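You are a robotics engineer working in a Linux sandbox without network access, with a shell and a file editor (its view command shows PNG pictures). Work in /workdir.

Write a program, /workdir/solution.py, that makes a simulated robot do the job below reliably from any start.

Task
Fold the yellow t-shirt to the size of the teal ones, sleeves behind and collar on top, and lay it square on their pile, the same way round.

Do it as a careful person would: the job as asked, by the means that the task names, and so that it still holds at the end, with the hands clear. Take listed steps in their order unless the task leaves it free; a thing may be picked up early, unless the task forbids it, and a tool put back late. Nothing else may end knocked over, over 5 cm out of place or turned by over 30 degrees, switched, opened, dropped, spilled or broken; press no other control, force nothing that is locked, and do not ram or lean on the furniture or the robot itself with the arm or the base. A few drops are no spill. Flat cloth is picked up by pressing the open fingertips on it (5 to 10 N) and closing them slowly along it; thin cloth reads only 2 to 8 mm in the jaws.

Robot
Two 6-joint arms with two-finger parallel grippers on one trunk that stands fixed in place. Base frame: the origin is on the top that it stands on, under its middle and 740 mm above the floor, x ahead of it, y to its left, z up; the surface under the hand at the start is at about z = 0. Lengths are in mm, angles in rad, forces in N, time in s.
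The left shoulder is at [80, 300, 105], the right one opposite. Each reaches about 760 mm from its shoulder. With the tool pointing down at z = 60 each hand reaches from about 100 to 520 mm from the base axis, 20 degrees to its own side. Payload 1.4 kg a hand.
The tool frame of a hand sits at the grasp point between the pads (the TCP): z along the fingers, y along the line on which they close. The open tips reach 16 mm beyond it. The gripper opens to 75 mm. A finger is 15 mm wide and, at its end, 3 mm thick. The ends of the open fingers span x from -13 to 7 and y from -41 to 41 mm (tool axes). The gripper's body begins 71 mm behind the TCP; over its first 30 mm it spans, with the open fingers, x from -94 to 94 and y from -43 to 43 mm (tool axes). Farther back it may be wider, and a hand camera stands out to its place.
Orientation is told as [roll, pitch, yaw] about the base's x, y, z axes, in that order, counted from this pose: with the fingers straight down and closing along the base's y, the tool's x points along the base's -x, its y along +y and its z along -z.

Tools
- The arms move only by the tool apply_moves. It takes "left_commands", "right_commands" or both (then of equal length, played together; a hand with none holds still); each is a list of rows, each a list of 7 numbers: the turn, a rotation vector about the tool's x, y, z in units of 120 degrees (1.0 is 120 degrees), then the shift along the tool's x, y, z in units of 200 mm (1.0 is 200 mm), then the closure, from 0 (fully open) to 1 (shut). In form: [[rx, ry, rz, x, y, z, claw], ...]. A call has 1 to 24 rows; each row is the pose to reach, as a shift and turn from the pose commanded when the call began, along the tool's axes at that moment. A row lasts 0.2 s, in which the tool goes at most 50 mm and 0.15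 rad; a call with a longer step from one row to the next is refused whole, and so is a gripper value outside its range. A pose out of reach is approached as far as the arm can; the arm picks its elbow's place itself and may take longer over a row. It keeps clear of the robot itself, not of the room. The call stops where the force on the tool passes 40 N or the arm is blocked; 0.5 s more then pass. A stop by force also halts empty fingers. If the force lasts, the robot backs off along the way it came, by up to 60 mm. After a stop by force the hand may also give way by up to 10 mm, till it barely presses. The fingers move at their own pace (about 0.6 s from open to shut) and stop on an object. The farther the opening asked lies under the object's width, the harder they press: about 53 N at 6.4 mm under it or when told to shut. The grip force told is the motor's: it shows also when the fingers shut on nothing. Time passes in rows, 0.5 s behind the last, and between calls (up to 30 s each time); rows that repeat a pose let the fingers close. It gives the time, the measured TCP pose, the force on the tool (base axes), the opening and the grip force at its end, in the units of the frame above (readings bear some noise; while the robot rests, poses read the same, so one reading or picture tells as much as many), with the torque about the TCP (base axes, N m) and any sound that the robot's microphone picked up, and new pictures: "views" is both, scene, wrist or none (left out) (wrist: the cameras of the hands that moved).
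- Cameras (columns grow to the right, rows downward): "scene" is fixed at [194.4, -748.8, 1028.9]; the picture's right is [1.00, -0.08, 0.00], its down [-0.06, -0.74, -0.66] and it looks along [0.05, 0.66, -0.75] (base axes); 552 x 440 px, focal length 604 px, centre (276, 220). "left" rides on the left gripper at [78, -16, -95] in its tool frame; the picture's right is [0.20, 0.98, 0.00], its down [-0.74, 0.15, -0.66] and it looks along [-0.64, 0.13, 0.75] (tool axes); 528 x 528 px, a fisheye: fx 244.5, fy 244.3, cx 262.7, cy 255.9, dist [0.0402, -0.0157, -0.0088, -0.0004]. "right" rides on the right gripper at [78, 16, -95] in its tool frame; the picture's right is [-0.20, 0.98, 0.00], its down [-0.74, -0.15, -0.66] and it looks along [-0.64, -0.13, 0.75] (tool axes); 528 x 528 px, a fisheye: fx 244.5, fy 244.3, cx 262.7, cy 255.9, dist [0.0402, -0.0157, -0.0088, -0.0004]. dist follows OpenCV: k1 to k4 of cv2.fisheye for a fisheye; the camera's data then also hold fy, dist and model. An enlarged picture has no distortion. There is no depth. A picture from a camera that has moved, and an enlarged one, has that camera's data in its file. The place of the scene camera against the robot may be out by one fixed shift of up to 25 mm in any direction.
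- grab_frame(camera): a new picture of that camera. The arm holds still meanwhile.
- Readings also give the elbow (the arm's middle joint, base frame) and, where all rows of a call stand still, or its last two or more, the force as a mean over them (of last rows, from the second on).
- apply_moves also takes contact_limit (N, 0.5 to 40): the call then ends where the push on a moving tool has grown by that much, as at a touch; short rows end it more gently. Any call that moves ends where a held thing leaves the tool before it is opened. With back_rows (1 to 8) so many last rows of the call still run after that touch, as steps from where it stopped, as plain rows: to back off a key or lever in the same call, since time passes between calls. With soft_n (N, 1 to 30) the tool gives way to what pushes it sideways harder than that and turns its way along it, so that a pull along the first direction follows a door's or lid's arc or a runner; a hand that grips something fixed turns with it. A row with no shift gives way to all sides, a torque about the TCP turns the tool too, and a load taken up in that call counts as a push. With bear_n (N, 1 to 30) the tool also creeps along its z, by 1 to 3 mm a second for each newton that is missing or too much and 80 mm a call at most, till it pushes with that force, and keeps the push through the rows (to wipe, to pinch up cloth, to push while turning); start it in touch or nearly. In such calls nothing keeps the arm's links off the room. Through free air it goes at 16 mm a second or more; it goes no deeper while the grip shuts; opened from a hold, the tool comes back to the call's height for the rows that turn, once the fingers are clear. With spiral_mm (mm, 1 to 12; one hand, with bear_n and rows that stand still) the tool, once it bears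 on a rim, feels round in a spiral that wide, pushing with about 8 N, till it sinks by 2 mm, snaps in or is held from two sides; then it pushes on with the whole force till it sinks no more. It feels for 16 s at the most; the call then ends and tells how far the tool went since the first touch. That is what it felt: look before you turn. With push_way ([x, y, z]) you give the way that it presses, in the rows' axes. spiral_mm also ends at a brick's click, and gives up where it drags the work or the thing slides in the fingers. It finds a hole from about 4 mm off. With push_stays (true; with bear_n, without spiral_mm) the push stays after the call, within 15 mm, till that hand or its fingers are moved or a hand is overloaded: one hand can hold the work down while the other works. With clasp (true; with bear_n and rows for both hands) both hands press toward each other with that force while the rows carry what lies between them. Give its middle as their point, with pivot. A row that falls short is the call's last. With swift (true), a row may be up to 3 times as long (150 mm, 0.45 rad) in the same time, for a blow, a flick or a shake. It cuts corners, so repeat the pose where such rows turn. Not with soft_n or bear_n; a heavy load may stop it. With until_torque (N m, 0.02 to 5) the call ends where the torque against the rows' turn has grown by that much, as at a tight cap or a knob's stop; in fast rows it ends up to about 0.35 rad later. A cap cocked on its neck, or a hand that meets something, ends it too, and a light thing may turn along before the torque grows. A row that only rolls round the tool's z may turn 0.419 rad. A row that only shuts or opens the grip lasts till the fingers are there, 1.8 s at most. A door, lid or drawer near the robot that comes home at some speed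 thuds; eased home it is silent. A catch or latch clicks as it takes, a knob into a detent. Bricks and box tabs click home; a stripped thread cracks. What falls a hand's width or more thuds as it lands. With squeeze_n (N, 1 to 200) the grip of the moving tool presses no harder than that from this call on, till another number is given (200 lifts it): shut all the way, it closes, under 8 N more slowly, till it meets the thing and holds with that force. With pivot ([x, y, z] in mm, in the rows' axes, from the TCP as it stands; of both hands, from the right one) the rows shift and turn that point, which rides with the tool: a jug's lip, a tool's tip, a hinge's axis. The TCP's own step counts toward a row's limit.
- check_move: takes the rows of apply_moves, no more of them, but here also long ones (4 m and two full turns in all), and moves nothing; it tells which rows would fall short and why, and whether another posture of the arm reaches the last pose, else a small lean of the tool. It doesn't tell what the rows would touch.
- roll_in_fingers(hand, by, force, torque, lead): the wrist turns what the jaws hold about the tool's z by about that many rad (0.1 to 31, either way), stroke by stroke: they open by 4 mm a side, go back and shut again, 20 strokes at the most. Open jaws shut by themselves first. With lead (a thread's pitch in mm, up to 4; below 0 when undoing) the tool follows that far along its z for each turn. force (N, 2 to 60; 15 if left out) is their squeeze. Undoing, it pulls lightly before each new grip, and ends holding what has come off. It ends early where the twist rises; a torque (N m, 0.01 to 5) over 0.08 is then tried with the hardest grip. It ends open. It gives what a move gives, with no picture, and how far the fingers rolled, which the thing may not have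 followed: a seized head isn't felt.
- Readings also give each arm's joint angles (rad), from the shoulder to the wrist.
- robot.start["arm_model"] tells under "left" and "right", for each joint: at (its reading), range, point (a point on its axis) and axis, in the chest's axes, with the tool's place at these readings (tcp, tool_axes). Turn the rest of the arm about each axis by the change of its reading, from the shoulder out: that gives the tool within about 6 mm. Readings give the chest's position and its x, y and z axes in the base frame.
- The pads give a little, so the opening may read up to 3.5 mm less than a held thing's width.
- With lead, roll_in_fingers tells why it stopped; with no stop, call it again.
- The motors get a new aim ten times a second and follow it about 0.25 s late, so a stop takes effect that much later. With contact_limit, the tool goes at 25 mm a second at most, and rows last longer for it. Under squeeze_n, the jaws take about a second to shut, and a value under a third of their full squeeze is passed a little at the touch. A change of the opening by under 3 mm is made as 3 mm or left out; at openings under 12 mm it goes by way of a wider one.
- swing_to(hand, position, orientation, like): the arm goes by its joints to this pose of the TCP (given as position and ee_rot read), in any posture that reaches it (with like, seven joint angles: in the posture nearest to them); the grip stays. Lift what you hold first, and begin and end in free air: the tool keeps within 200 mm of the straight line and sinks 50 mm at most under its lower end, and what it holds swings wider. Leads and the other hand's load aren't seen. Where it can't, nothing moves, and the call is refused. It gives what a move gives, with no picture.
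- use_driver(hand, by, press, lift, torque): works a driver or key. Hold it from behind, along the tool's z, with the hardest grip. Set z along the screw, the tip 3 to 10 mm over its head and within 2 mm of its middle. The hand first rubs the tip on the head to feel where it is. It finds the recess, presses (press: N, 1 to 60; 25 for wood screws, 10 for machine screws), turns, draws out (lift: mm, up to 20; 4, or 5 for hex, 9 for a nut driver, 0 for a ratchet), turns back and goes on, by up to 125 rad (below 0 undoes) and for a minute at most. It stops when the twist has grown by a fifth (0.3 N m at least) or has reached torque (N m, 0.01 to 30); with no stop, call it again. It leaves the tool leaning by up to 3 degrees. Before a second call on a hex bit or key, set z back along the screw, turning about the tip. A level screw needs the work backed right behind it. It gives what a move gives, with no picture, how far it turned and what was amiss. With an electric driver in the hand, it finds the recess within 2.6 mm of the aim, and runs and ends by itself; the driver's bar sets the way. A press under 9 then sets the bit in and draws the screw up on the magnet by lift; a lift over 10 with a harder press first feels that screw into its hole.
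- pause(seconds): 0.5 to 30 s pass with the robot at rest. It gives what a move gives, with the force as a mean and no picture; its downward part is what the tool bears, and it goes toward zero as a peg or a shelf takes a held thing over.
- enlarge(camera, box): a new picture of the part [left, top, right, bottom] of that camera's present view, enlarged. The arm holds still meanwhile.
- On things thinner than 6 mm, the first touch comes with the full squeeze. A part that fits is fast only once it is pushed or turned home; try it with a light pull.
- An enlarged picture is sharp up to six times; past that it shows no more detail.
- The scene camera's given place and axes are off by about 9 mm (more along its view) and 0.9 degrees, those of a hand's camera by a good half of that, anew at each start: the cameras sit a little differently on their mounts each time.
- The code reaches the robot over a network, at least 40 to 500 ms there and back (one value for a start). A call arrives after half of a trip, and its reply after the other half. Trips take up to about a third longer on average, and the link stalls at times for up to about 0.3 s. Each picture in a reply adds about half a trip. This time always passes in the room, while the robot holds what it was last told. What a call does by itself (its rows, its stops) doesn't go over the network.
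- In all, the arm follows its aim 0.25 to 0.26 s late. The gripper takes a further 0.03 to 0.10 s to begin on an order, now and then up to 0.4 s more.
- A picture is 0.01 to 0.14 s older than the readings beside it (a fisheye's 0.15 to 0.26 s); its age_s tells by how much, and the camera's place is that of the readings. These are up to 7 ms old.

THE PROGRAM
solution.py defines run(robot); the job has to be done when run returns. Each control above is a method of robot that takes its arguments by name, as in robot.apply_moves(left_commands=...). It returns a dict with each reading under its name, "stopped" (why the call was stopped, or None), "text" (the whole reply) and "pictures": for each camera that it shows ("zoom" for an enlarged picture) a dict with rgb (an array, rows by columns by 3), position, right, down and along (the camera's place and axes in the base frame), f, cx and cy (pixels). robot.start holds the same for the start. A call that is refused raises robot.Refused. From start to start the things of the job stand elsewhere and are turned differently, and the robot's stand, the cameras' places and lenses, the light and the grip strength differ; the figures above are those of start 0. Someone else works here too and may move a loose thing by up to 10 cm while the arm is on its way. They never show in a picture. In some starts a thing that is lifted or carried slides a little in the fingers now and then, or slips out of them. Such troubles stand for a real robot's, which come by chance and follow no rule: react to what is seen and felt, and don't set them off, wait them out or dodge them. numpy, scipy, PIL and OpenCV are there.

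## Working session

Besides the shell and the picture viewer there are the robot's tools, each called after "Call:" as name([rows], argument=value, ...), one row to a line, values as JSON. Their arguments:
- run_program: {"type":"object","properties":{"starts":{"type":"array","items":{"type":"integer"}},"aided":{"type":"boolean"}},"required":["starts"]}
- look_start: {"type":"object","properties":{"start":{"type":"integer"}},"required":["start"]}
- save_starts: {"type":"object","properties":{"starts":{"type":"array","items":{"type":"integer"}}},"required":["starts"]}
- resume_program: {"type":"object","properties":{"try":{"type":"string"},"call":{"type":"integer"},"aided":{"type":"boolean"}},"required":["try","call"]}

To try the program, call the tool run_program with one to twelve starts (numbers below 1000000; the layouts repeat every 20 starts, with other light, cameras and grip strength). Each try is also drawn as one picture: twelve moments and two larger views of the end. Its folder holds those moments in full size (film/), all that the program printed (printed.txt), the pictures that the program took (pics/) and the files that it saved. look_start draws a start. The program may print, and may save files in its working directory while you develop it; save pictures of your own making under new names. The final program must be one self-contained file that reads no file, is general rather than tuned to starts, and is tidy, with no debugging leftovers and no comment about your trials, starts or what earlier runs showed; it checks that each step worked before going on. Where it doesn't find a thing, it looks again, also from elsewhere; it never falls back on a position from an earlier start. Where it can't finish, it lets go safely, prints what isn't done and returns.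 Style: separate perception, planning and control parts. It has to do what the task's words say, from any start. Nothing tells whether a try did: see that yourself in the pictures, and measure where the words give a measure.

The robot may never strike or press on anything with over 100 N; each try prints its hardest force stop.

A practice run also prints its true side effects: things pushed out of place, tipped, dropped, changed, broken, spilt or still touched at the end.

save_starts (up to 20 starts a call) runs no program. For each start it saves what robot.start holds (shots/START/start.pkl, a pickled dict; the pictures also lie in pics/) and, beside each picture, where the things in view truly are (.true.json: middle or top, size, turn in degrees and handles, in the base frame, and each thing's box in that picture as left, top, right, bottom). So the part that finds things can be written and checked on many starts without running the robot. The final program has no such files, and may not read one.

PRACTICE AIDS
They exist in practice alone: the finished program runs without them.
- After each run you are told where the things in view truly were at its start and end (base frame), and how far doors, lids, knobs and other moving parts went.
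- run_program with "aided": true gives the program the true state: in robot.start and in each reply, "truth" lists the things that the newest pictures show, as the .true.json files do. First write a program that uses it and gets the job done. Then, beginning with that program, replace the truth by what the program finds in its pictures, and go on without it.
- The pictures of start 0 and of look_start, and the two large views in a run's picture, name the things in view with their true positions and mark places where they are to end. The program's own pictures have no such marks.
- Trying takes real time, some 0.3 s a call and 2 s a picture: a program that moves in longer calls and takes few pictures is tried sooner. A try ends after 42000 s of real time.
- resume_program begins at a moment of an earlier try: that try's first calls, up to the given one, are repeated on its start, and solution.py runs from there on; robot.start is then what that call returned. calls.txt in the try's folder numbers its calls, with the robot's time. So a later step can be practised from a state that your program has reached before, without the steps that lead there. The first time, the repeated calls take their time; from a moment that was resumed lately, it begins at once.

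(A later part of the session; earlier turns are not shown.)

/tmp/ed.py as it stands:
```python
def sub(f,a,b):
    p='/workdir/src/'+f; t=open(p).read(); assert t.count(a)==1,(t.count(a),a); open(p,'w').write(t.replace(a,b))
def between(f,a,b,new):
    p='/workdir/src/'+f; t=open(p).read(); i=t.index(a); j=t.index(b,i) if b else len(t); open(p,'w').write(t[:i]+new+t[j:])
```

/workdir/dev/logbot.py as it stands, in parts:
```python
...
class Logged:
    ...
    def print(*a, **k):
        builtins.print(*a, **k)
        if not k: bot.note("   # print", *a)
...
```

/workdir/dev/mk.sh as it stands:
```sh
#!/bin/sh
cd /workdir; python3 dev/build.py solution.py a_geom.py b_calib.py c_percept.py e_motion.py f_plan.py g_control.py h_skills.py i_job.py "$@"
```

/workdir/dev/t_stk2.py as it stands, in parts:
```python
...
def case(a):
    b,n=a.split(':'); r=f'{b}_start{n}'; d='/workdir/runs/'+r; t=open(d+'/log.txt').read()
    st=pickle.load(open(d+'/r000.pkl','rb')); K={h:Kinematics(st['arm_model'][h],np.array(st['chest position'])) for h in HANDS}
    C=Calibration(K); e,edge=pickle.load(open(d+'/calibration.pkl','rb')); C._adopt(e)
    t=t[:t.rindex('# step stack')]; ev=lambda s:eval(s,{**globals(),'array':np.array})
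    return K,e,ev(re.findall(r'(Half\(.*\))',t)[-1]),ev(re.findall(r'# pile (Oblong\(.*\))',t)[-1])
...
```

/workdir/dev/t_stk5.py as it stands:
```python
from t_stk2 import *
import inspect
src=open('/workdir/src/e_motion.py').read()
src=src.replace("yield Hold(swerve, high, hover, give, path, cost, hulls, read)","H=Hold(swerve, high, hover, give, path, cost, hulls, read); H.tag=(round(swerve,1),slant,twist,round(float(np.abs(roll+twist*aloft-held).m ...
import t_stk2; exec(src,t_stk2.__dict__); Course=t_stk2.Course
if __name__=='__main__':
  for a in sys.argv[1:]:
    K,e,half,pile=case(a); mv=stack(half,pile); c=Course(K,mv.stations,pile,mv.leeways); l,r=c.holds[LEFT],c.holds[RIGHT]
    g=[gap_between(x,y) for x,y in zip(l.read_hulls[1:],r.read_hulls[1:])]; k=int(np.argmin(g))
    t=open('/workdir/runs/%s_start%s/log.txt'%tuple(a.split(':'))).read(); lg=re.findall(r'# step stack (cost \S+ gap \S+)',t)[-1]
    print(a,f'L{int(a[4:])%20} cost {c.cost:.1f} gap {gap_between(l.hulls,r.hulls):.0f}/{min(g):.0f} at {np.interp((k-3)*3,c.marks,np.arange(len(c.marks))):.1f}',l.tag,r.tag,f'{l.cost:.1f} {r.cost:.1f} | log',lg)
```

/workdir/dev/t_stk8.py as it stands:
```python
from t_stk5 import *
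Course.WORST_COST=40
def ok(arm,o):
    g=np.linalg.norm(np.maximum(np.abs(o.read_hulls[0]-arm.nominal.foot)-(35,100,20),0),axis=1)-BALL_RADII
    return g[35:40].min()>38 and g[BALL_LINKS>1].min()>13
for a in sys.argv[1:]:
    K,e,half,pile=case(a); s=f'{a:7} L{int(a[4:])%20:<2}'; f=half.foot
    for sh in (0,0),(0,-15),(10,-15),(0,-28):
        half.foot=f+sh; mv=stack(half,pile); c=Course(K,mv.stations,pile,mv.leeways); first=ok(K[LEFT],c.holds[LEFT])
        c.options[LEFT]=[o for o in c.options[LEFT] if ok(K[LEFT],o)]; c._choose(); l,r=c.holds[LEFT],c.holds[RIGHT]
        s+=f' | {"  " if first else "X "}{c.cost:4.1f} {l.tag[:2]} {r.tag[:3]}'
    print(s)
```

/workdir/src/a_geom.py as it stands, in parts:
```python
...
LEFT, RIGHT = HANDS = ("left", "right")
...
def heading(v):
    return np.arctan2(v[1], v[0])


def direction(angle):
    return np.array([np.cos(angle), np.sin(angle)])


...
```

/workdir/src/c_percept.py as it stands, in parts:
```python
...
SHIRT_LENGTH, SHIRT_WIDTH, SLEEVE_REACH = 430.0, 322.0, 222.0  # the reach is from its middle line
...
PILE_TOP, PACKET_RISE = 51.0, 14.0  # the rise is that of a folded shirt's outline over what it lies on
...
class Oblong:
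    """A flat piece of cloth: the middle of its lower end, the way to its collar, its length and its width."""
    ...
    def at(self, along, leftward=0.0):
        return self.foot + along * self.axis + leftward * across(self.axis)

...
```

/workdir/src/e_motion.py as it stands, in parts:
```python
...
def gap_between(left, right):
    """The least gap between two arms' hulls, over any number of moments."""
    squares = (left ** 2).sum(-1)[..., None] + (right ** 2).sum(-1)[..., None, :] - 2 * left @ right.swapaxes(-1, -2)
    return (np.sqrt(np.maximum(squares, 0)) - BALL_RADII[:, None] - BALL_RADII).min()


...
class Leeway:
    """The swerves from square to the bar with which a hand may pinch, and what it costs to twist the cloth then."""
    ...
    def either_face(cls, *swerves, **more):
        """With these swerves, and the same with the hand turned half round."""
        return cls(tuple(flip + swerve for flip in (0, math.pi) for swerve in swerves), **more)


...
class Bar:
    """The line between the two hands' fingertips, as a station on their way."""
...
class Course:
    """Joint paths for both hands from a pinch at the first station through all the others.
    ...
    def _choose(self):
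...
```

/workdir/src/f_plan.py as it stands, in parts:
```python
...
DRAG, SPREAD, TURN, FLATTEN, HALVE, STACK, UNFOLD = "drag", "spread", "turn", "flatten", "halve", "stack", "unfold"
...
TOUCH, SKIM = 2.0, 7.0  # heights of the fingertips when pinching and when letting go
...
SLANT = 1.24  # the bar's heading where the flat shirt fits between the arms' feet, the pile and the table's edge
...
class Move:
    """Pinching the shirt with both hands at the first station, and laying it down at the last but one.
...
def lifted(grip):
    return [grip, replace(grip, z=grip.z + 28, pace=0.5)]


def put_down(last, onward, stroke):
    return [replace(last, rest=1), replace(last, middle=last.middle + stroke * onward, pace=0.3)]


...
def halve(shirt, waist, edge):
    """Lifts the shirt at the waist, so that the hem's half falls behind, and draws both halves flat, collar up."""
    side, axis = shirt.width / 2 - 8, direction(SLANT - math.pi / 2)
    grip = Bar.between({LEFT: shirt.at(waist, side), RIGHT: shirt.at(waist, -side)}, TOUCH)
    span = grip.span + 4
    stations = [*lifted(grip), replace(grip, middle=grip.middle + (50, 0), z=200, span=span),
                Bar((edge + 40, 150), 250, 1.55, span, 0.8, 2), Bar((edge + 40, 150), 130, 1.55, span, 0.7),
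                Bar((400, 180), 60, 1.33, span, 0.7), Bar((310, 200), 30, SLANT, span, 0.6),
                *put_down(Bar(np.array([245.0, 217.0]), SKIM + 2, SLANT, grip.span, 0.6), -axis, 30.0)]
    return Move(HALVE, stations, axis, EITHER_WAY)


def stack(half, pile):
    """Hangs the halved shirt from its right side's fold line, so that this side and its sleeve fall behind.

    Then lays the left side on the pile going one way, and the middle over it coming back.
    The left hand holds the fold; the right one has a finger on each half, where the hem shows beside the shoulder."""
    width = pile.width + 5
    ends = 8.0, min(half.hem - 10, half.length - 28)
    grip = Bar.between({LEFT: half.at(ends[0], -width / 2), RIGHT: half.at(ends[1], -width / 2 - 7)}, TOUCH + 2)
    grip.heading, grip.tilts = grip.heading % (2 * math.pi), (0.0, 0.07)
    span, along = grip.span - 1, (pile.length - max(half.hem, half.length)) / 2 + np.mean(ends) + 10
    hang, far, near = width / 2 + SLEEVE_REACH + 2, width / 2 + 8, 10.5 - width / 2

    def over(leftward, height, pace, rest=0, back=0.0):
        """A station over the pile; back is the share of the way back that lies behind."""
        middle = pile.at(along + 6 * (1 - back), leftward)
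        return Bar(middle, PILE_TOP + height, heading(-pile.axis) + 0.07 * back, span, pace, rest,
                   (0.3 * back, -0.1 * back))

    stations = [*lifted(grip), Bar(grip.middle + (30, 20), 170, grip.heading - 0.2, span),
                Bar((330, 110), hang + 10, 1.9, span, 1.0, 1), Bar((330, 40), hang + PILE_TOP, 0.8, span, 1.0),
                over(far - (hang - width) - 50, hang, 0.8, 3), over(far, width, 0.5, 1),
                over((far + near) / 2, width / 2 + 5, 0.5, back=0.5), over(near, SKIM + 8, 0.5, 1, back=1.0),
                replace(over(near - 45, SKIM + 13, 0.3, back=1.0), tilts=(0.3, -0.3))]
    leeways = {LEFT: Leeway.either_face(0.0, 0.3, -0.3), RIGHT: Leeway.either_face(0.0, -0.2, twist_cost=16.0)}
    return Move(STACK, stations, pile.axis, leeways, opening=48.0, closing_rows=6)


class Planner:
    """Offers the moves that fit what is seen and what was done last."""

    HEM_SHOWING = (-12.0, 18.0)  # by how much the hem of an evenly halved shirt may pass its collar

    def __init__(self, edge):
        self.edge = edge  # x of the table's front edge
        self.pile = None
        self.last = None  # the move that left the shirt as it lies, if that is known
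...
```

```bash
cd /workdir; python3 - <<'E'
exec(open('/tmp/ed.py').read())
between('f_plan.py','def stack(half, pile):','class Planner','''def stack(half, pile):
    """Hangs the halved shirt from its right side's fold line, so that this side and its sleeve fall behind.

    Then lays the left side on the pile going one way, and the middle over it coming back.
    The left hand holds the fold; the right one has a finger on each half, where the hem shows beside the shoulder.
    Over a pile that is turned to the right, the right wrist dodges the left forearm on the way back."""
    width, way = pile.width + 5, heading(-pile.axis)
    ends = 8.0, min(half.hem - 10, half.length - 28)
    grip = Bar.between({LEFT: half.at(ends[0], -width / 2), RIGHT: half.at(ends[1], -width / 2 - 7)}, TOUCH + 2)
    grip.heading, grip.tilts = grip.heading % (2 * math.pi), (0.0, 0.07)
    span, along = grip.span - 1, (pile.length - max(half.hem, half.length)) / 2 + np.mean(ends) + 7
    dodge = np.clip(-1.8 * (way + 0.09), 0.0, 0.4)
    hang, far, near = width / 2 + SLEEVE_REACH + 2, width / 2 + 8, 10.5 + 10 * dodge - width / 2

    def over(leftward, height, pace, rest=0, back=0.0):
        """A station over the pile, with this share of the way back behind it."""
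        middle, skew = pile.at(along + 6 * (1 - back), leftward), (0.07 - 0.2 * dodge) * back
        return Bar(middle, PILE_TOP + height, way + skew, span, pace, rest, (0.3 * back, (0.15 - dodge) * back))

    stations = [*lifted(grip), Bar(grip.middle + (30, 20), 170, grip.heading - 0.2, span),
                Bar((330, 110), hang + 10, 1.9, span, 1.0, 1), Bar((330, 40), hang + PILE_TOP, 0.8, span, 1.0),
                over(far - (hang - width) - 50, hang, 0.8, 3), over(far, width, 0.5, 1),
                over((far + near) / 2, width / 2 + 5, 0.5, back=0.5), over(near, SKIM + 8, 0.5, 1, back=1.0),
                replace(over(near - 45, SKIM + 13, 0.3, back=1.0), tilts=(0.3, -0.1 - 0.8 * dodge))]
    leeways = {LEFT: Leeway.either_face(0.0, 0.15, 0.3, 0.45), RIGHT: Leeway.either_face(0.0, -0.2, twist_cost=16.0)}
    return Move(STACK, stations, pile.axis, leeways, opening=48.0, closing_rows=6)


''')
sub('f_plan.py','''Bar((400, 180), 60, 1.33, span, 0.7), Bar((310, 200), 30, SLANT, span, 0.6),
                *put_down(Bar(np.array([245.0, 217.0])''','''Bar((400, 165), 60, 1.33, span, 0.7), Bar((310, 180), 30, SLANT, span, 0.6),
                *put_down(Bar(np.array([245.0, 197.0])''')
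sub('f_plan.py','''Bar((edge + 40, 150), 250, 1.55, span, 0.8, 2), Bar((edge + 40, 150), 130''','''Bar((edge + 40, 135), 250, 1.55, span, 0.8, 2), Bar((edge + 40, 135), 130''')
E
cd dev; cat > t_stk10.py <<'E'
from t_stk5 import *
from t_stk8 import ok
rng=np.random.default_rng(0)
for a in '016:72 016:74 016:81 016:82 017:85 017:88 018:107 018:108 019:102 018:106 019:127 019:171 019:210'.split():
    K,e,half,pile=case(a); s=f'{a:7} L{int(a[4:])%20:<2}'; half.foot=half.foot+(0,-20)
    for hd,c in (None,None),(-19,(340,-174)),(-19,(285,-196)),(20,(345,-196)),(20,(285,-172)):
        if hd: ax=-direction(math.radians(hd)); pile=Oblong(np.array(c)-106*ax,ax,212,170)
        mv=stack(half,pile); c=Course(K,mv.stations,pile,mv.leeways); first=ok(K[LEFT],c.holds[LEFT])
        c.options[LEFT]=[o for o in c.options[LEFT] if ok(K[LEFT],o)]; c._choose(); l,r=c.holds[LEFT],c.holds[RIGHT]
        s+=f' | {"  " if first else "X "}{c.cost:4.1f} {l.swerve%math.pi:.2f} {r.tag[1:3]} {gap_between(l.hulls,r.hulls):.0f}'
    print(s)
E
sed -i 's/^for a in sys.argv\[1:\]:/for a in sys.argv[1:]*(__name__=="__main__"):/' t_stk8.py; python3 t_stk10.py
```

```text
016:72  L12 | X  2.9 0.15 (0.6, 0.0) 27 |    7.7 0.15 (0.6, -0.5) 29 |    7.8 0.30 (0.3, 0.0) 16 |    1.0 0.00 (0.6, 0.0) 37 |    1.4 0.00 (0.3, 0.0) 37
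016:74  L14 |    1.2 0.30 (0.3, 0.0) 39 |    2.6 0.45 (0.6, 0.0) 29 |   11.1 0.30 (0.3, 0.0) 19 |    1.4 0.30 (0.3, 0.0) 48 |    3.0 0.45 (0.3, 0.0) 47
016:81  L1  | X  7.2 0.30 (0.3, 0.0) 14 |    3.3 0.15 (0.6, 0.0) 27 |   10.7 0.15 (0.3, 0.0) 16 | X  2.1 0.15 (0.3, 0.0) 27 | X  2.4 0.15 (0.3, 0.0) 27
016:82  L2  |    1.5 0.15 (0.6, 0.0) 34 |    4.9 0.30 (0.6, 0.0) 22 |    6.6 0.30 (0.3, 0.0) 18 | X  1.1 0.15 (0.3, 0.0) 34 | X  1.2 0.15 (0.3, 0.0) 34
017:85  L5  |    1.1 0.15 (0.3, 0.0) 35 |    2.2 0.45 (0.6, 0.0) 32 |    9.9 0.45 (0.3, 0.0) 22 |    1.0 0.15 (0.3, 0.0) 45 |    2.1 0.15 (0.3, 0.0) 49
017:88  L8  | X  2.5 0.15 (0.6, 0.0) 27 |    3.9 0.15 (0.6, 0.0) 27 |    7.0 0.15 (0.3, 0.0) 16 | X  5.6 0.15 (0.3, 0.0) 27 | X  2.1 0.15 (0.3, 0.0) 27
018:107 L7  | X  2.2 0.30 (0.6, 0.0) 28 |    3.1 0.15 (0.6, 0.0) 28 |    7.2 0.45 (0.3, 0.0) 19 |    1.0 0.15 (0.3, 0.0) 40 | X  1.4 0.15 (0.3, 0.0) 40
018:108 L8  |    1.4 0.15 (0.6, 0.0) 36 |    3.3 0.15 (0.6, 0.0) 28 |    6.5 0.15 (0.3, 0.0) 20 | X  4.9 0.15 (0.3, 0.0) 36 |    1.0 0.15 (0.3, 0.0) 36
019:102 L2  |    1.4 0.15 (0.6, 0.0) 37 |    4.9 0.45 (0.6, 0.0) 23 |    5.5 0.15 (0.3, 0.0) 19 |    1.0 0.15 (0.3, 0.0) 37 | X  2.5 0.15 (0.3, 0.0) 37
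018:106 L6  | X  1.4 0.30 (0.6, 0.0) 43 |    3.0 0.30 (0.6, 0.0) 27 |   11.3 0.45 (0.3, 0.0) 11 | X  1.3 0.30 (0.3, 0.0) 36 | X  1.8 0.30 (0.3, 0.0) 42
019:127 L7  |    1.6 0.15 (0.6, 0.0) 42 |    2.4 0.30 (0.6, 0.0) 30 |    7.7 0.45 (0.3, 0.0) 20 |    1.0 0.15 (0.3, 0.0) 42 |    1.6 0.15 (0.3, 0.0) 42
019:171 L11 |    3.3 0.30 (0.3, 0.0) 24 |    2.8 0.45 (0.6, 0.0) 28 |    7.5 0.30 (0.3, 0.0) 17 |    1.1 0.30 (0.3, 0.0) 46 |    1.3 0.15 (0.3, 0.0) 44
019:210 L10 |    3.7 0.15 (0.3, 0.0) 23 |    2.8 0.45 (0.6, 0.0) 30 |   12.7 0.45 (0.3, 0.0) 19 |    1.4 0.45 (0.3, 0.0) 43 | X  2.9 0.15 (0.3, 0.0) 55
```

```bash
cd /workdir; wc -l src/*.py; cat dev/mk.sh; cat dev/logbot.py; cat dev/e9.py
```

```text
  221 src/a_geom.py
  249 src/b_calib.py
  297 src/c_percept.py
  276 src/e_motion.py
  232 src/f_plan.py
  138 src/g_control.py
  141 src/h_skills.py
  105 src/i_job.py
 1659 total
#!/bin/sh
cd /workdir; python3 dev/build.py solution.py a_geom.py b_calib.py c_percept.py e_motion.py f_plan.py g_control.py h_skills.py i_job.py "$@"

import os, re, time, pickle, traceback
np.set_printoptions(precision=2, suppress=True, linewidth=200)


class Logged:
    """Development wrapper: logs every call and keeps the replies."""
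    def __init__(self, robot):
        self.robot, self.start, self.Refused = robot, robot.start, robot.Refused
        self.file = open("log.txt", "w"); self.n = 0; self.t0 = time.time(); self.truth = None
        self.keep(robot.start)
    def note(self, *a):
        print(*a, file=self.file, flush=True)
    def keep(self, r):
        if r.get("truth"):
            t = r["truth"]; t = t["things"] if isinstance(t, dict) else t
            self.truth = {**(self.truth or {})}
            for th in t:
                key = th["name"] if "teal" not in th["name"] else "teal%d" % (th["centre"][2] > 30)
                self.truth[key] = th
                if key.startswith("yellow"): self.note("      shirt", {k: v for k, v in th.items() if k not in ("name", "box", "corners")})
        if r.get("pictures"):
            pickle.dump(dict(r), open("r%03d.pkl" % self.n, "wb"))
    def __getattr__(self, name):
        def call(**k):
            t = time.time(); r = getattr(self.robot, name)(**k); self.n += 1
            rows = len(k.get("left_commands") or k.get("right_commands") or [])
            s = f"{self.n} {name} rows {rows} t={r.get('time')} real {time.time()-t:.0f}/{time.time()-self.t0:.0f} "
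            if "left_position" in r:
                for h in HANDS: s += f"| {h[0]} {r[h+'_position']} F{r[h+'_contact_force']} w{r[h+'_gripper_width']} g{r[h+'_grip_force']} "
            extra = [l for l in r["text"].split("\n") if not l.startswith(("left_", "right_", "chest", "time", "left joints", "right joints", "truth"))]
            if name == "check_move": extra = [r["text"][:300]]
            self.note(s, "STOP " + r["stopped"] if r.get("stopped") else "", " | ".join(extra)[:300])
            self.keep(r)
            return r
        return call


def start_number():
    return int(re.search(r"start(\d+)", os.getcwd()).group(1))


plain_run = run
FORCED = []


def run(robot):
    global print
    import builtins
    bot = Logged(robot)
    def print(*a, **k):
        builtins.print(*a, **k)
        if not k: bot.note("   # print", *a)
    globals().update(VARIANTS.get(start_number(), {})); bot.note("   # variant", VARIANTS.get(start_number()))
    def wrap_method(cls, name, before=None, after=None):
        old = getattr(cls, name)
        def new(self, *a, **k):
            if before: before(self, *a, **k)
            r = old(self, *a, **k)
            if after: after(self, r, *a, **k)
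            return r
        setattr(cls, name, new)
    def state(A, *_, **k):
        aims, K = A.aims(), A.kinematics
        bot.note("   # at", *[f"{h[0]} tip {A.tip(h).round()} err {(A.tip(h) - K[h].tip(aims[h])).round()} w {A.width(h)}" for h in HANDS])
    def step(J, r, top):
        move, course = r
        K, st = J.skills.kinematics, move.stations
        bot.note("   # step", move.kind, f"cost {course.cost:.1f} gap {gap_between(*[x.hulls for x in course.holds.values()]):.0f}/{gap_between(*[x.read_hulls for x in course.holds.values()]):.0f}", *[f"{h[0]} {st[0].end(h).round()} swerve {wrap(2 * (yaw_and_lean(K[h].forward(course.paths[h][0])[1])[0] - st[0].heading)) / 2:.2f}" for h in HANDS])
    def seen(J, top):
        bot.note("   # overview", bot.n, "area", round(top.shirt.area), f"print {top.print_share:.2f}", *([flat_of(top, J.planner.last.axis)] if J.planner.last and J.planner.last.kind == FLATTEN else [half_of(top, J.planner.last.axis)] if J.planner.last and J.planner.last.kind == HALVE else []))
    wrap_method(Arms, "send", after=state)
    wrap_method(Job, "approach", after=step)
    wrap_method(Skills, "approach", after=lambda S, r, *a: r and bot.note("   # ruled out", r))
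    wrap_method(Job, "find_shirt", after=seen)
    wrap_method(Job, "find_pile", after=lambda J, r: bot.note("   # pile", J.planner.pile))
    wrap_method(Skills, "calibrate", after=lambda S, r: (bot.note("   # agree", r, S.calibration.table_edge), pickle.dump((S.calibration.errors, S.calibration.table_edge), open("calibration.pkl", "wb"))))
    old_faults = faults_of
    def faults(top, pile):
        found = old_faults(top, pile); bot.note("   # final", bot.n, found)
        if FORCED and not found: return [FORCED.pop()]
        FORCED.clear(); return found
    globals()["faults_of"] = faults
    experiment(bot, wrap_method)
    try:
        plain_run(bot)
        bot.grab_frame(camera="scene")
    except Exception:
        print(traceback.format_exc()[-900:])
    print("sim", bot.n, "calls, real", round(time.time() - bot.t0))


VARIANTS = {}


def experiment(bot, wrap_method):
    pass
```

```bash
cd /workdir; cat src/i_job.py
```

```text
# --------------------------------------------------------------------------------------
# The job
# --------------------------------------------------------------------------------------

class Job:
    """Looks, makes the move that fits what it sees, and looks again, till the shirt lies neatly on the pile."""

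    ROUNDS = 40
    ROUNDS_TO_REFOLD = 12

    def __init__(self, robot):
        self.skills = Skills(robot)
        self.planner = None
        self.changes = 0  # how often in a row the shirt seemed to have been moved
        self.misses = 0  # how often in a row a pinch has failed

    def do(self):
        """Returns the faults that the shirt on the pile still has; raises Trouble if it does not get there."""
        self.calibrate()
        planner = self.planner = Planner(self.skills.calibration.table_edge[0])
        for rounds_left in range(self.ROUNDS, -1, -1):
            try:
                top = None
                if planner.after(STACK):
                    top = TopView(self.skills.look(PILE_VIEW)[1:], PILE_TOP + PACKET_RISE)
                    faults = faults_of(top, planner.pile)
                    if not faults or rounds_left < self.ROUNDS_TO_REFOLD:
                        return faults
                    print("Folding the shirt again, as", " and ".join(faults))
                elif planner.last is None or planner.after(HALVE, UNFOLD):
                    self.find_pile()
                if rounds_left:
                    self.make_move(top if top and top.shirt else self.find_shirt())
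            except Hopeless:
                raise
            except Trouble as trouble:
                print("Looking again, as", trouble)
                self.skills.let_go()
        raise Hopeless("too many moves went wrong")

    def calibrate(self):
        for _ in range(3):
            with suppress(Trouble):
                if self.skills.calibrate() > 0.6:
                    return
        raise Hopeless("the cameras could not be calibrated")

    def find_pile(self):
        for posture in PILE_VIEW, OTHER_VIEW, SHIRT_VIEW:
            for view in reversed(self.skills.look(posture)):
                if pile := pile_of(TopView([view], PILE_TOP - 3).pile):
                    self.planner.pile = pile
                    return
        if self.planner.pile is None:
            raise Hopeless("the pile is not to be seen")

    def find_shirt(self):
        for posture in SHIRT_VIEW, PILE_VIEW, OTHER_VIEW:
            views = self.skills.look(posture)
            top = TopView(views, 3.0) if self.planner.last else TopView(views, 0.0, strict=True)
            if top.shirt:
                return top
        raise Hopeless("the shirt is not to be seen")

    def approach(self, top):
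        """Goes to the start of the best move that the arms can make; returns it and its course.

        For every two pinches that have failed in a row, one more of the best moves is passed over."""
        passed = 0
        for move in self.planner.moves(top):
            with suppress(OutOfReach):
                course = Course(self.skills.kinematics, move.stations, self.planner.pile, move.leeways)
                if passed < self.misses // 2:
                    passed += 1
                    continue
                while hands := self.skills.approach(course, move.opening):
                    course.rule_out(hands)
                return move, course
        raise Hopeless("the hands cannot take the shirt as it lies")

    def make_move(self, top):
        move, course = self.approach(top)
        skills, grip = self.skills, move.stations[0]
        now = TopView(skills.hover(course), top.z)
        if self.changes < 2 and now.change_since(top, [grip.end(hand) for hand in course.hands]) > 400:
            self.changes += 1
            raise Trouble("the shirt has been moved")
        self.changes, self.misses = 0, self.misses + 1
        skills.pinch(course, move.closing_rows)
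        self.planner.last, self.misses = None, 0
        skills.carry(course)
        self.planner.last = move


def run(robot):
    job = Job(robot)
    try:
        faults = job.do()
    except Exception as trouble:  # whatever ends the job, the hands must not be left holding the shirt
        job.skills.let_go()
        print(f"Not done: the shirt is not folded on the pile, as {trouble}.")
    else:
        print(f"Not done: the shirt is on the pile, but {' and '.join(faults)}." if faults else "Done.")
```

```bash
cd /workdir; cat src/c_percept.py
```

```text
# --------------------------------------------------------------------------------------
# Perception: the shirt and the pile
# --------------------------------------------------------------------------------------

SHIRT_LENGTH, SHIRT_WIDTH, SLEEVE_REACH = 430.0, 322.0, 222.0  # the reach is from its middle line
SHIRT_AREA = 140e3
PRINT_DROP, PRINT_AREA = 160.0, 3400.0  # the drop is from the collar's tips to the print's middle
COLLAR_ARC = (62.0, 57.0)  # depth and half the width of the collar's seam
PILE_TOP, PACKET_RISE = 51.0, 14.0  # the rise is that of a folded shirt's outline over what it lies on


class TopView:
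    """Hand-camera pictures laid on a level plane, one cell for each CELL mm; rows run along x, columns along y."""

    CELL = 1.5
    CORNER = np.array([10.0, -480.0])
    SHAPE = (380, 800)

    def __init__(self, views, z=0.0, strict=False):
        """With strict, a cell counts as yellow only if it does in every view: tall folds then cast no false outline."""
        self.z, cells = z, self.place(np.stack(np.indices(self.SHAPE), -1))
        points = np.dstack([cells, np.full(self.SHAPE, z)])
        colours, weights = [], []
        for view in views:
            pixels = view.project(points).astype(np.float32)
            seen = cv2.remap(view.hidden, pixels, None, cv2.INTER_NEAREST, borderValue=1) == 0
            colour = cv2.remap(view.rgb, pixels, None, cv2.INTER_LINEAR).astype(np.float32)
            grey = colour[seen & (np.ptp(colour, axis=2) < 0.3 * colour.max(2)) & (colour.min(2) > 90)]
            colours.append(colour / (np.median(grey, 0) if len(grey) > 500 else 200.0))
            rays = points - view.position
            weights.append(seen * (1e5 * np.abs(rays[..., 2]) / np.linalg.norm(rays, axis=2) ** 3) ** 2)
        colours, weights = np.array(colours), np.array(weights)
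        self.seen = weights.sum(0) > 0
        self.colour = (colours * weights[..., None]).sum(0) / (weights.sum(0)[..., None] + 1e-12)
        self.yellow = self._yellow(self.colour)
        if strict:
            self.yellow = np.where(weights > 0, self._yellow(colours), self.yellow).min(0)

    @staticmethod
    def _yellow(colour):
        r, g, b = np.moveaxis(colour, -1, 0)
        return (np.minimum((r + g) / 2, r) - b) / (np.maximum(r, g) + 0.1)

    def place(self, cells):
        return self.CORNER + self.CELL * np.asarray(cells)

    @cached_property
    def shirt(self):
        return self._shape(self.yellow, 0.3)

    @cached_property
    def pile(self):
        r, g, b = np.moveaxis(self.colour, -1, 0)
        return self._shape((np.minimum(g, 1.3 * b) - r - 2 * np.maximum(b - 1.15 * g, 0)) / (g + 0.1), 0.3)

    @cached_property
    def printed(self):
        """Places of the cells that show the red print on the shirt's chest."""
        r, g, _ = np.moveaxis(self.colour, -1, 0)
        cloth, hue = self._cloth(3), g / (r + 1e-3)
        red = cloth & (hue < 0.84 * np.median(hue[cloth])) & (r > 0.55 * np.median(r[cloth]))
        return self.place(np.argwhere(red & (cv2.blur(red.astype(np.float32), (21, 21)) > 0.08)))

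    @property
    def print_share(self):
        return len(self.printed) * self.CELL ** 2 / PRINT_AREA

    @property
    def face_up(self):
        return self.print_share > 0.45

    def print_middle(self, axis):
        axes = np.c_[axis, across(axis)]
        return axes @ np.percentile(self.printed @ axes, [1, 99], axis=0).mean(0)

    @cached_property
    def furrows(self):
        """For each cell of the shirt, by what share it is darker than those round it: seams, creases and letters."""
        red = cv2.GaussianBlur(self.colour[..., 0], (0, 0), 1.0)
        filled = cv2.morphologyEx(red, cv2.MORPH_CLOSE, cv2.getStructuringElement(cv2.MORPH_ELLIPSE, (9, 9)))
        return (1 - red / (filled + 1e-3)) * self._cloth(5)

    def collar(self, near, axis):
        """The middle of the arc that the collar's seam draws near that place, or None if none shows."""
        angles, steps = np.linspace(-1.3, 1.3, 27), np.arange(-50.0, 51.0, 2.0)
        arc = np.c_[-np.cos(angles), np.sin(angles)] * COLLAR_ARC @ [axis, across(axis)]
        middles = near + np.array(list(itertools.product(steps, steps)))
        cells = [(middles[:, None] + line - self.CORNER) / self.CELL for line in (arc, 1.12 * arc)]
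        on, beside = (sample(np.minimum(self.furrows, 0.06), line[..., ::-1]) for line in cells)
        scores = (on - beside).mean(1)
        return middles[scores.argmax()] if scores.max() > 0.025 else None

    def creased_area(self, collar, axis):
        """The area of the furrows that belong neither to the print nor to the collar and shoulders."""
        axes = np.c_[axis, across(axis)]
        cells = (self.place(np.argwhere((self.furrows > 0.07) & self._cloth(9))) - collar) @ axes
        low, high = np.percentile((self.printed - collar) @ axes, [1, 99], axis=0)
        off_print = ((cells < low - 7) | (cells > high + 7)).any(1)
        off_collar = (np.linalg.norm(cells, axis=1) > 70) & (cells[:, 0] < -45)
        return np.count_nonzero(off_print & off_collar) * self.CELL ** 2

    def change_since(self, earlier, spots):
        """The area that has turned from shirt to table since an earlier view, or near the spots the other way."""
        bare = self.seen & (self.yellow < 0.15) & (self.colour.min(2) > 0.55)
        clear = cv2.dilate(earlier._cloth(1).astype(np.uint8), np.ones((29, 29))) == 0
        covered = self.place(np.argwhere(self._cloth(3) & clear & earlier.seen))
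        near = np.linalg.norm(covered[:, None] - spots, axis=2).min(1) < 55
        return (np.count_nonzero(bare & earlier._cloth(21)) + np.count_nonzero(near)) * self.CELL ** 2

    def _cloth(self, margin):
        return cv2.erode((self.yellow > 0.3).astype(np.uint8), np.ones((margin, margin))) > 0

    def _shape(self, score, level):
        """The largest patch where the score passes the level, or None."""
        mask = (cv2.GaussianBlur(score.astype(np.float32), (0, 0), 0.7) > level).astype(np.uint8)
        mask = cv2.morphologyEx(mask, cv2.MORPH_CLOSE, np.ones((3, 3)))
        contours = cv2.findContours(mask, cv2.RETR_EXTERNAL, cv2.CHAIN_APPROX_NONE)[0]
        largest = max(contours, key=cv2.contourArea, default=None)
        if largest is None or cv2.contourArea(largest) * self.CELL ** 2 < 5000:
            return None
        return Outline(self.place(largest[:, 0, ::-1]))


class Outline:
    """A closed outline, counter-clockwise, with a point every STEP mm."""

    STEP = 2.0

    def __init__(self, points):
        points = gaussian_filter1d(np.asarray(points, float), 1.2, axis=0, mode="wrap")
        signed = np.sum(across(points) * np.roll(points, -1, 0)) / 2
        points = np.vstack([points, points[:1]])[::1 if signed > 0 else -1]
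        gone = np.r_[0, np.cumsum(np.linalg.norm(np.diff(points, axis=0), axis=1))]
        self.points = np.array([np.interp(np.arange(0, gone[-1], self.STEP), gone, c) for c in points.T]).T
        self.normals = -across(unit(np.roll(self.points, -3, 0) - np.roll(self.points, 3, 0)))
        self.area = abs(signed)

    def depth(self, point):
        """How far inside the outline a point lies; negative outside."""
        return cv2.pointPolygonTest(self.points.astype(np.float32), tuple(map(float, point)), True)

    def corners(self, reach=22.0, widest=2.2):
        """Convex corners: their tip and the way into the cloth."""
        k = round(reach / self.STEP)
        ahead, behind = (unit(np.roll(self.points, s, 0) - self.points) for s in (-k, k))
        angle = np.arctan2((across(ahead) * behind).sum(1), (ahead * behind).sum(1)) % (2 * math.pi)
        tips = np.nonzero((angle == minimum_filter1d(angle, k + 1, mode="wrap")) & (angle < widest))[0]
        return [(self.points[i], unit(ahead[i] + behind[i])) for i in tips]

    def extremes(self):
        """The points that lie furthest in eight directions, each with the way back."""
        ways = direction(np.linspace(0, 2 * math.pi, 8, endpoint=False)).T
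        return [(self.points[np.argmax(self.points @ way)], -way) for way in ways]

    def inward(self, point, reach=40.0):
        """The way into the cloth from a point of the outline."""
        return unit(self.points[np.linalg.norm(self.points - point, axis=1) < reach].mean(0) - point)

    def exit(self, origin, way):
        """How far a ray from inside runs till it last leaves the outline."""
        offset = self.points - origin
        side, along = offset @ across(way), offset @ way
        crossings = along[(side * np.roll(side, 1) <= 0) & (along > 0)]
        return crossings.max(initial=0.0)

    def side(self, outward):
        """The straight side that faces about that way: its middle, its outward normal and its length."""
        facing = self.normals @ outward
        points = self.points[facing >= min(np.sort(facing)[-8], 0.8)]
        normals = np.array([direction(heading(outward) + a) for a in np.linspace(-0.35, 0.35, 71)])
        offsets = points @ normals.T
        support = (np.abs(offsets[:, None] - offsets[::3]) < 3).sum(0)
        i, j = np.unravel_index(support.argmax(), support.shape)
        points = points[np.abs(offsets[:, j] - offsets[3 * i, j]) < 4]
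        normal = np.linalg.svd(points - points.mean(0))[2][1]
        return points.mean(0), normal * np.sign(normal @ outward), len(points) * self.STEP


@dataclass
class Oblong:
    """A flat piece of cloth: the middle of its lower end, the way to its collar, its length and its width."""
    foot: np.ndarray
    axis: np.ndarray
    length: float
    width: float

    def at(self, along, leftward=0.0):
        return self.foot + along * self.axis + leftward * across(self.axis)

    def measure(self, points):
        """How far along and how far leftward points lie."""
        return (points - self.foot) @ np.c_[self.axis, across(self.axis)]


@dataclass
class Half(Oblong):
    """The shirt folded across, collar on top; its foot is on the fold."""
    hem: float  # how far from the fold the lower layers reach, beside the right shoulder


def oblong_of(outline, axis):
    """Fits the two long sides and the lower end of an outline whose collar lies about that way."""
    (a, normal_a, length_a), (b, normal_b, length_b) = (outline.side(s * across(axis)) for s in (1, -1))
    axis = -across(unit(normal_a * length_a - normal_b * length_b))
    end = outline.side(-axis)[0]
    foot = (a + b) / 2 + (end - (a + b) / 2) @ axis * axis
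    return Oblong(foot, axis, np.percentile((outline.points - foot) @ axis, 99.5), (a - b) @ across(axis))


def pile_of(outline):
    """The top one of the folded shirts, if it shows whole; its collar is at the end with the notch."""
    if outline is None:
        return None
    box = cv2.boxPoints(cv2.minAreaRect(outline.points.astype(np.float32))).astype(float)
    lengthwise = max(box[1] - box[0], box[2] - box[1], key=np.linalg.norm)
    notches = {s: outline.depth(box.mean(0) + s * lengthwise / 2) for s in (1, -1)}
    pile = oblong_of(outline, unit(lengthwise) * min(notches, key=notches.get))
    whole = pile.width > 0.45 * SHIRT_WIDTH and pile.length > 0.45 * SHIRT_LENGTH
    return pile if whole and outline.area > 0.88 * pile.width * pile.length else None


def hem_of(outline, axis):
    """The hem, as an oblong of no length, if the shirt ends in one with its collar about that way."""
    middle, outward, straight = outline.side(-axis)
    hem = Oblong(middle, -outward, 0.0, 0.0)
    along, leftward = hem.measure(outline.points).T
    ends = leftward[along < 25]
    hem.foot, hem.width = hem.at(0.0, (ends.max() + ends.min()) / 2), np.ptp(ends)
    return hem if abs(hem.width + 8 - SHIRT_WIDTH) < 40 and straight > 0.5 * hem.width and along.min() > -15 else None


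def hems_of(outline, slack):
    """Straight edges of about the hem's length between two square corners, as oblongs of no length."""
    found = []
    for (a, into_a), (b, into_b) in itertools.permutations(outline.corners(reach=40.0, widest=2.1), 2):
        width, along = np.linalg.norm(b - a), unit(b - a)
        inward = across(along)
        if abs(width + 8 - SHIRT_WIDTH) > slack or min(into_a @ (inward + along), into_b @ (inward - along)) < 1.25:
            continue
        if max(abs(outline.depth(p)) for p in np.linspace(a, b, 12)) < 0.55 * slack:
            found.append(Oblong((a + b) / 2, inward, 0.0, width))
    return found


def flat_of(top, axis):
    """The shirt, if it lies flat and face up with its collar about that way and its print in the middle.

    Its place is taken from the print and the side seams, since the hem may curl."""
    if top.shirt.area < 0.86 * SHIRT_AREA or top.print_share < 0.7:
        return None
    axis = oblong_of(top.shirt, axis).axis
    foot = top.print_middle(axis) + (PRINT_DROP - SHIRT_LENGTH) * axis
    sides = np.array([[top.shirt.exit(foot + share * SHIRT_LENGTH * axis, s * across(axis)) for s in (1, -1)]
                      for share in (0.25, 0.45)])
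    if np.abs(sides - SHIRT_WIDTH / 2).max() > 14:
        return None
    left, right = sides[-1]
    return Oblong(foot + (left - right) / 2 * across(axis), axis, SHIRT_LENGTH, left + right)


def half_of(top, axis):
    """The shirt, if it lies smoothly folded across with its collar about that way."""
    middle, outward, width = top.shirt.side(-axis)
    if top.print_share < 0.7 or width < 0.88 * SHIRT_WIDTH:
        return None
    half = Half(middle, -outward, 0.0, width, 0.0)
    along, leftward = half.measure(top.print_middle(half.axis))
    if abs(leftward) > 8:
        half.foot = half.at(0.0, leftward)
    half.length, half.hem = along + PRINT_DROP, top.shirt.exit(half.at(0.0, -0.3 * SHIRT_WIDTH), half.axis)
    return half if abs(leftward) < 16 and abs(half.length + half.hem - SHIRT_LENGTH) < 20 else None


def faults_of(top, pile):
    """What keeps the folded shirt on the pile from being neat, in words."""
    if top.shirt is None or top.print_share < 0.7:
        return ["its front does not lie on top of the pile"]
    collar = top.collar(pile.at(pile.length - 8), pile.axis)
    if collar is None:
        return ["its collar does not show"]
    middle = np.array([pile.length / 2, 0.0])
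    outward = np.array([[1, 0], [-1, 0], [0, 1], [0, -1]])
    reaches = (pile.measure(top.shirt.points) - middle) @ outward.T
    facing = pile.measure(pile.foot + top.shirt.normals) @ outward.T
    edges = np.array([np.percentile(reach[way >= min(way.max(), 0.7)], 60) for reach, way in zip(reaches.T, facing.T)])
    excess = edges - np.repeat([pile.length + 4, pile.width + 6], 2) / 2
    collar_off = pile.measure(collar) - middle - (edges[0] - 5, edges[2:] @ (0.5, -0.5))
    corner_gap = -min(top.shirt.depth(pile.at(0.0, side * pile.width / 2)) for side in (1, -1))
    checks = {"its edges are off the pile's": np.abs(excess).max() > 19 or top.pile is not None,
              "its size is not the pile's": np.abs(excess[::2] + excess[1::2]).max() > 17,
              "a part of it sticks out": (reaches.max(0) - edges).max() > 15,
              "it is not square": top.shirt.area < 0.88 * edges[:2].sum() * edges[2:].sum() or corner_gap > 25,
              "it is creased": top.creased_area(collar, pile.axis) > 200,
              "its collar is out of place": np.abs(collar_off).max() > 21}
    return [fault for fault, found in checks.items() if found]
```

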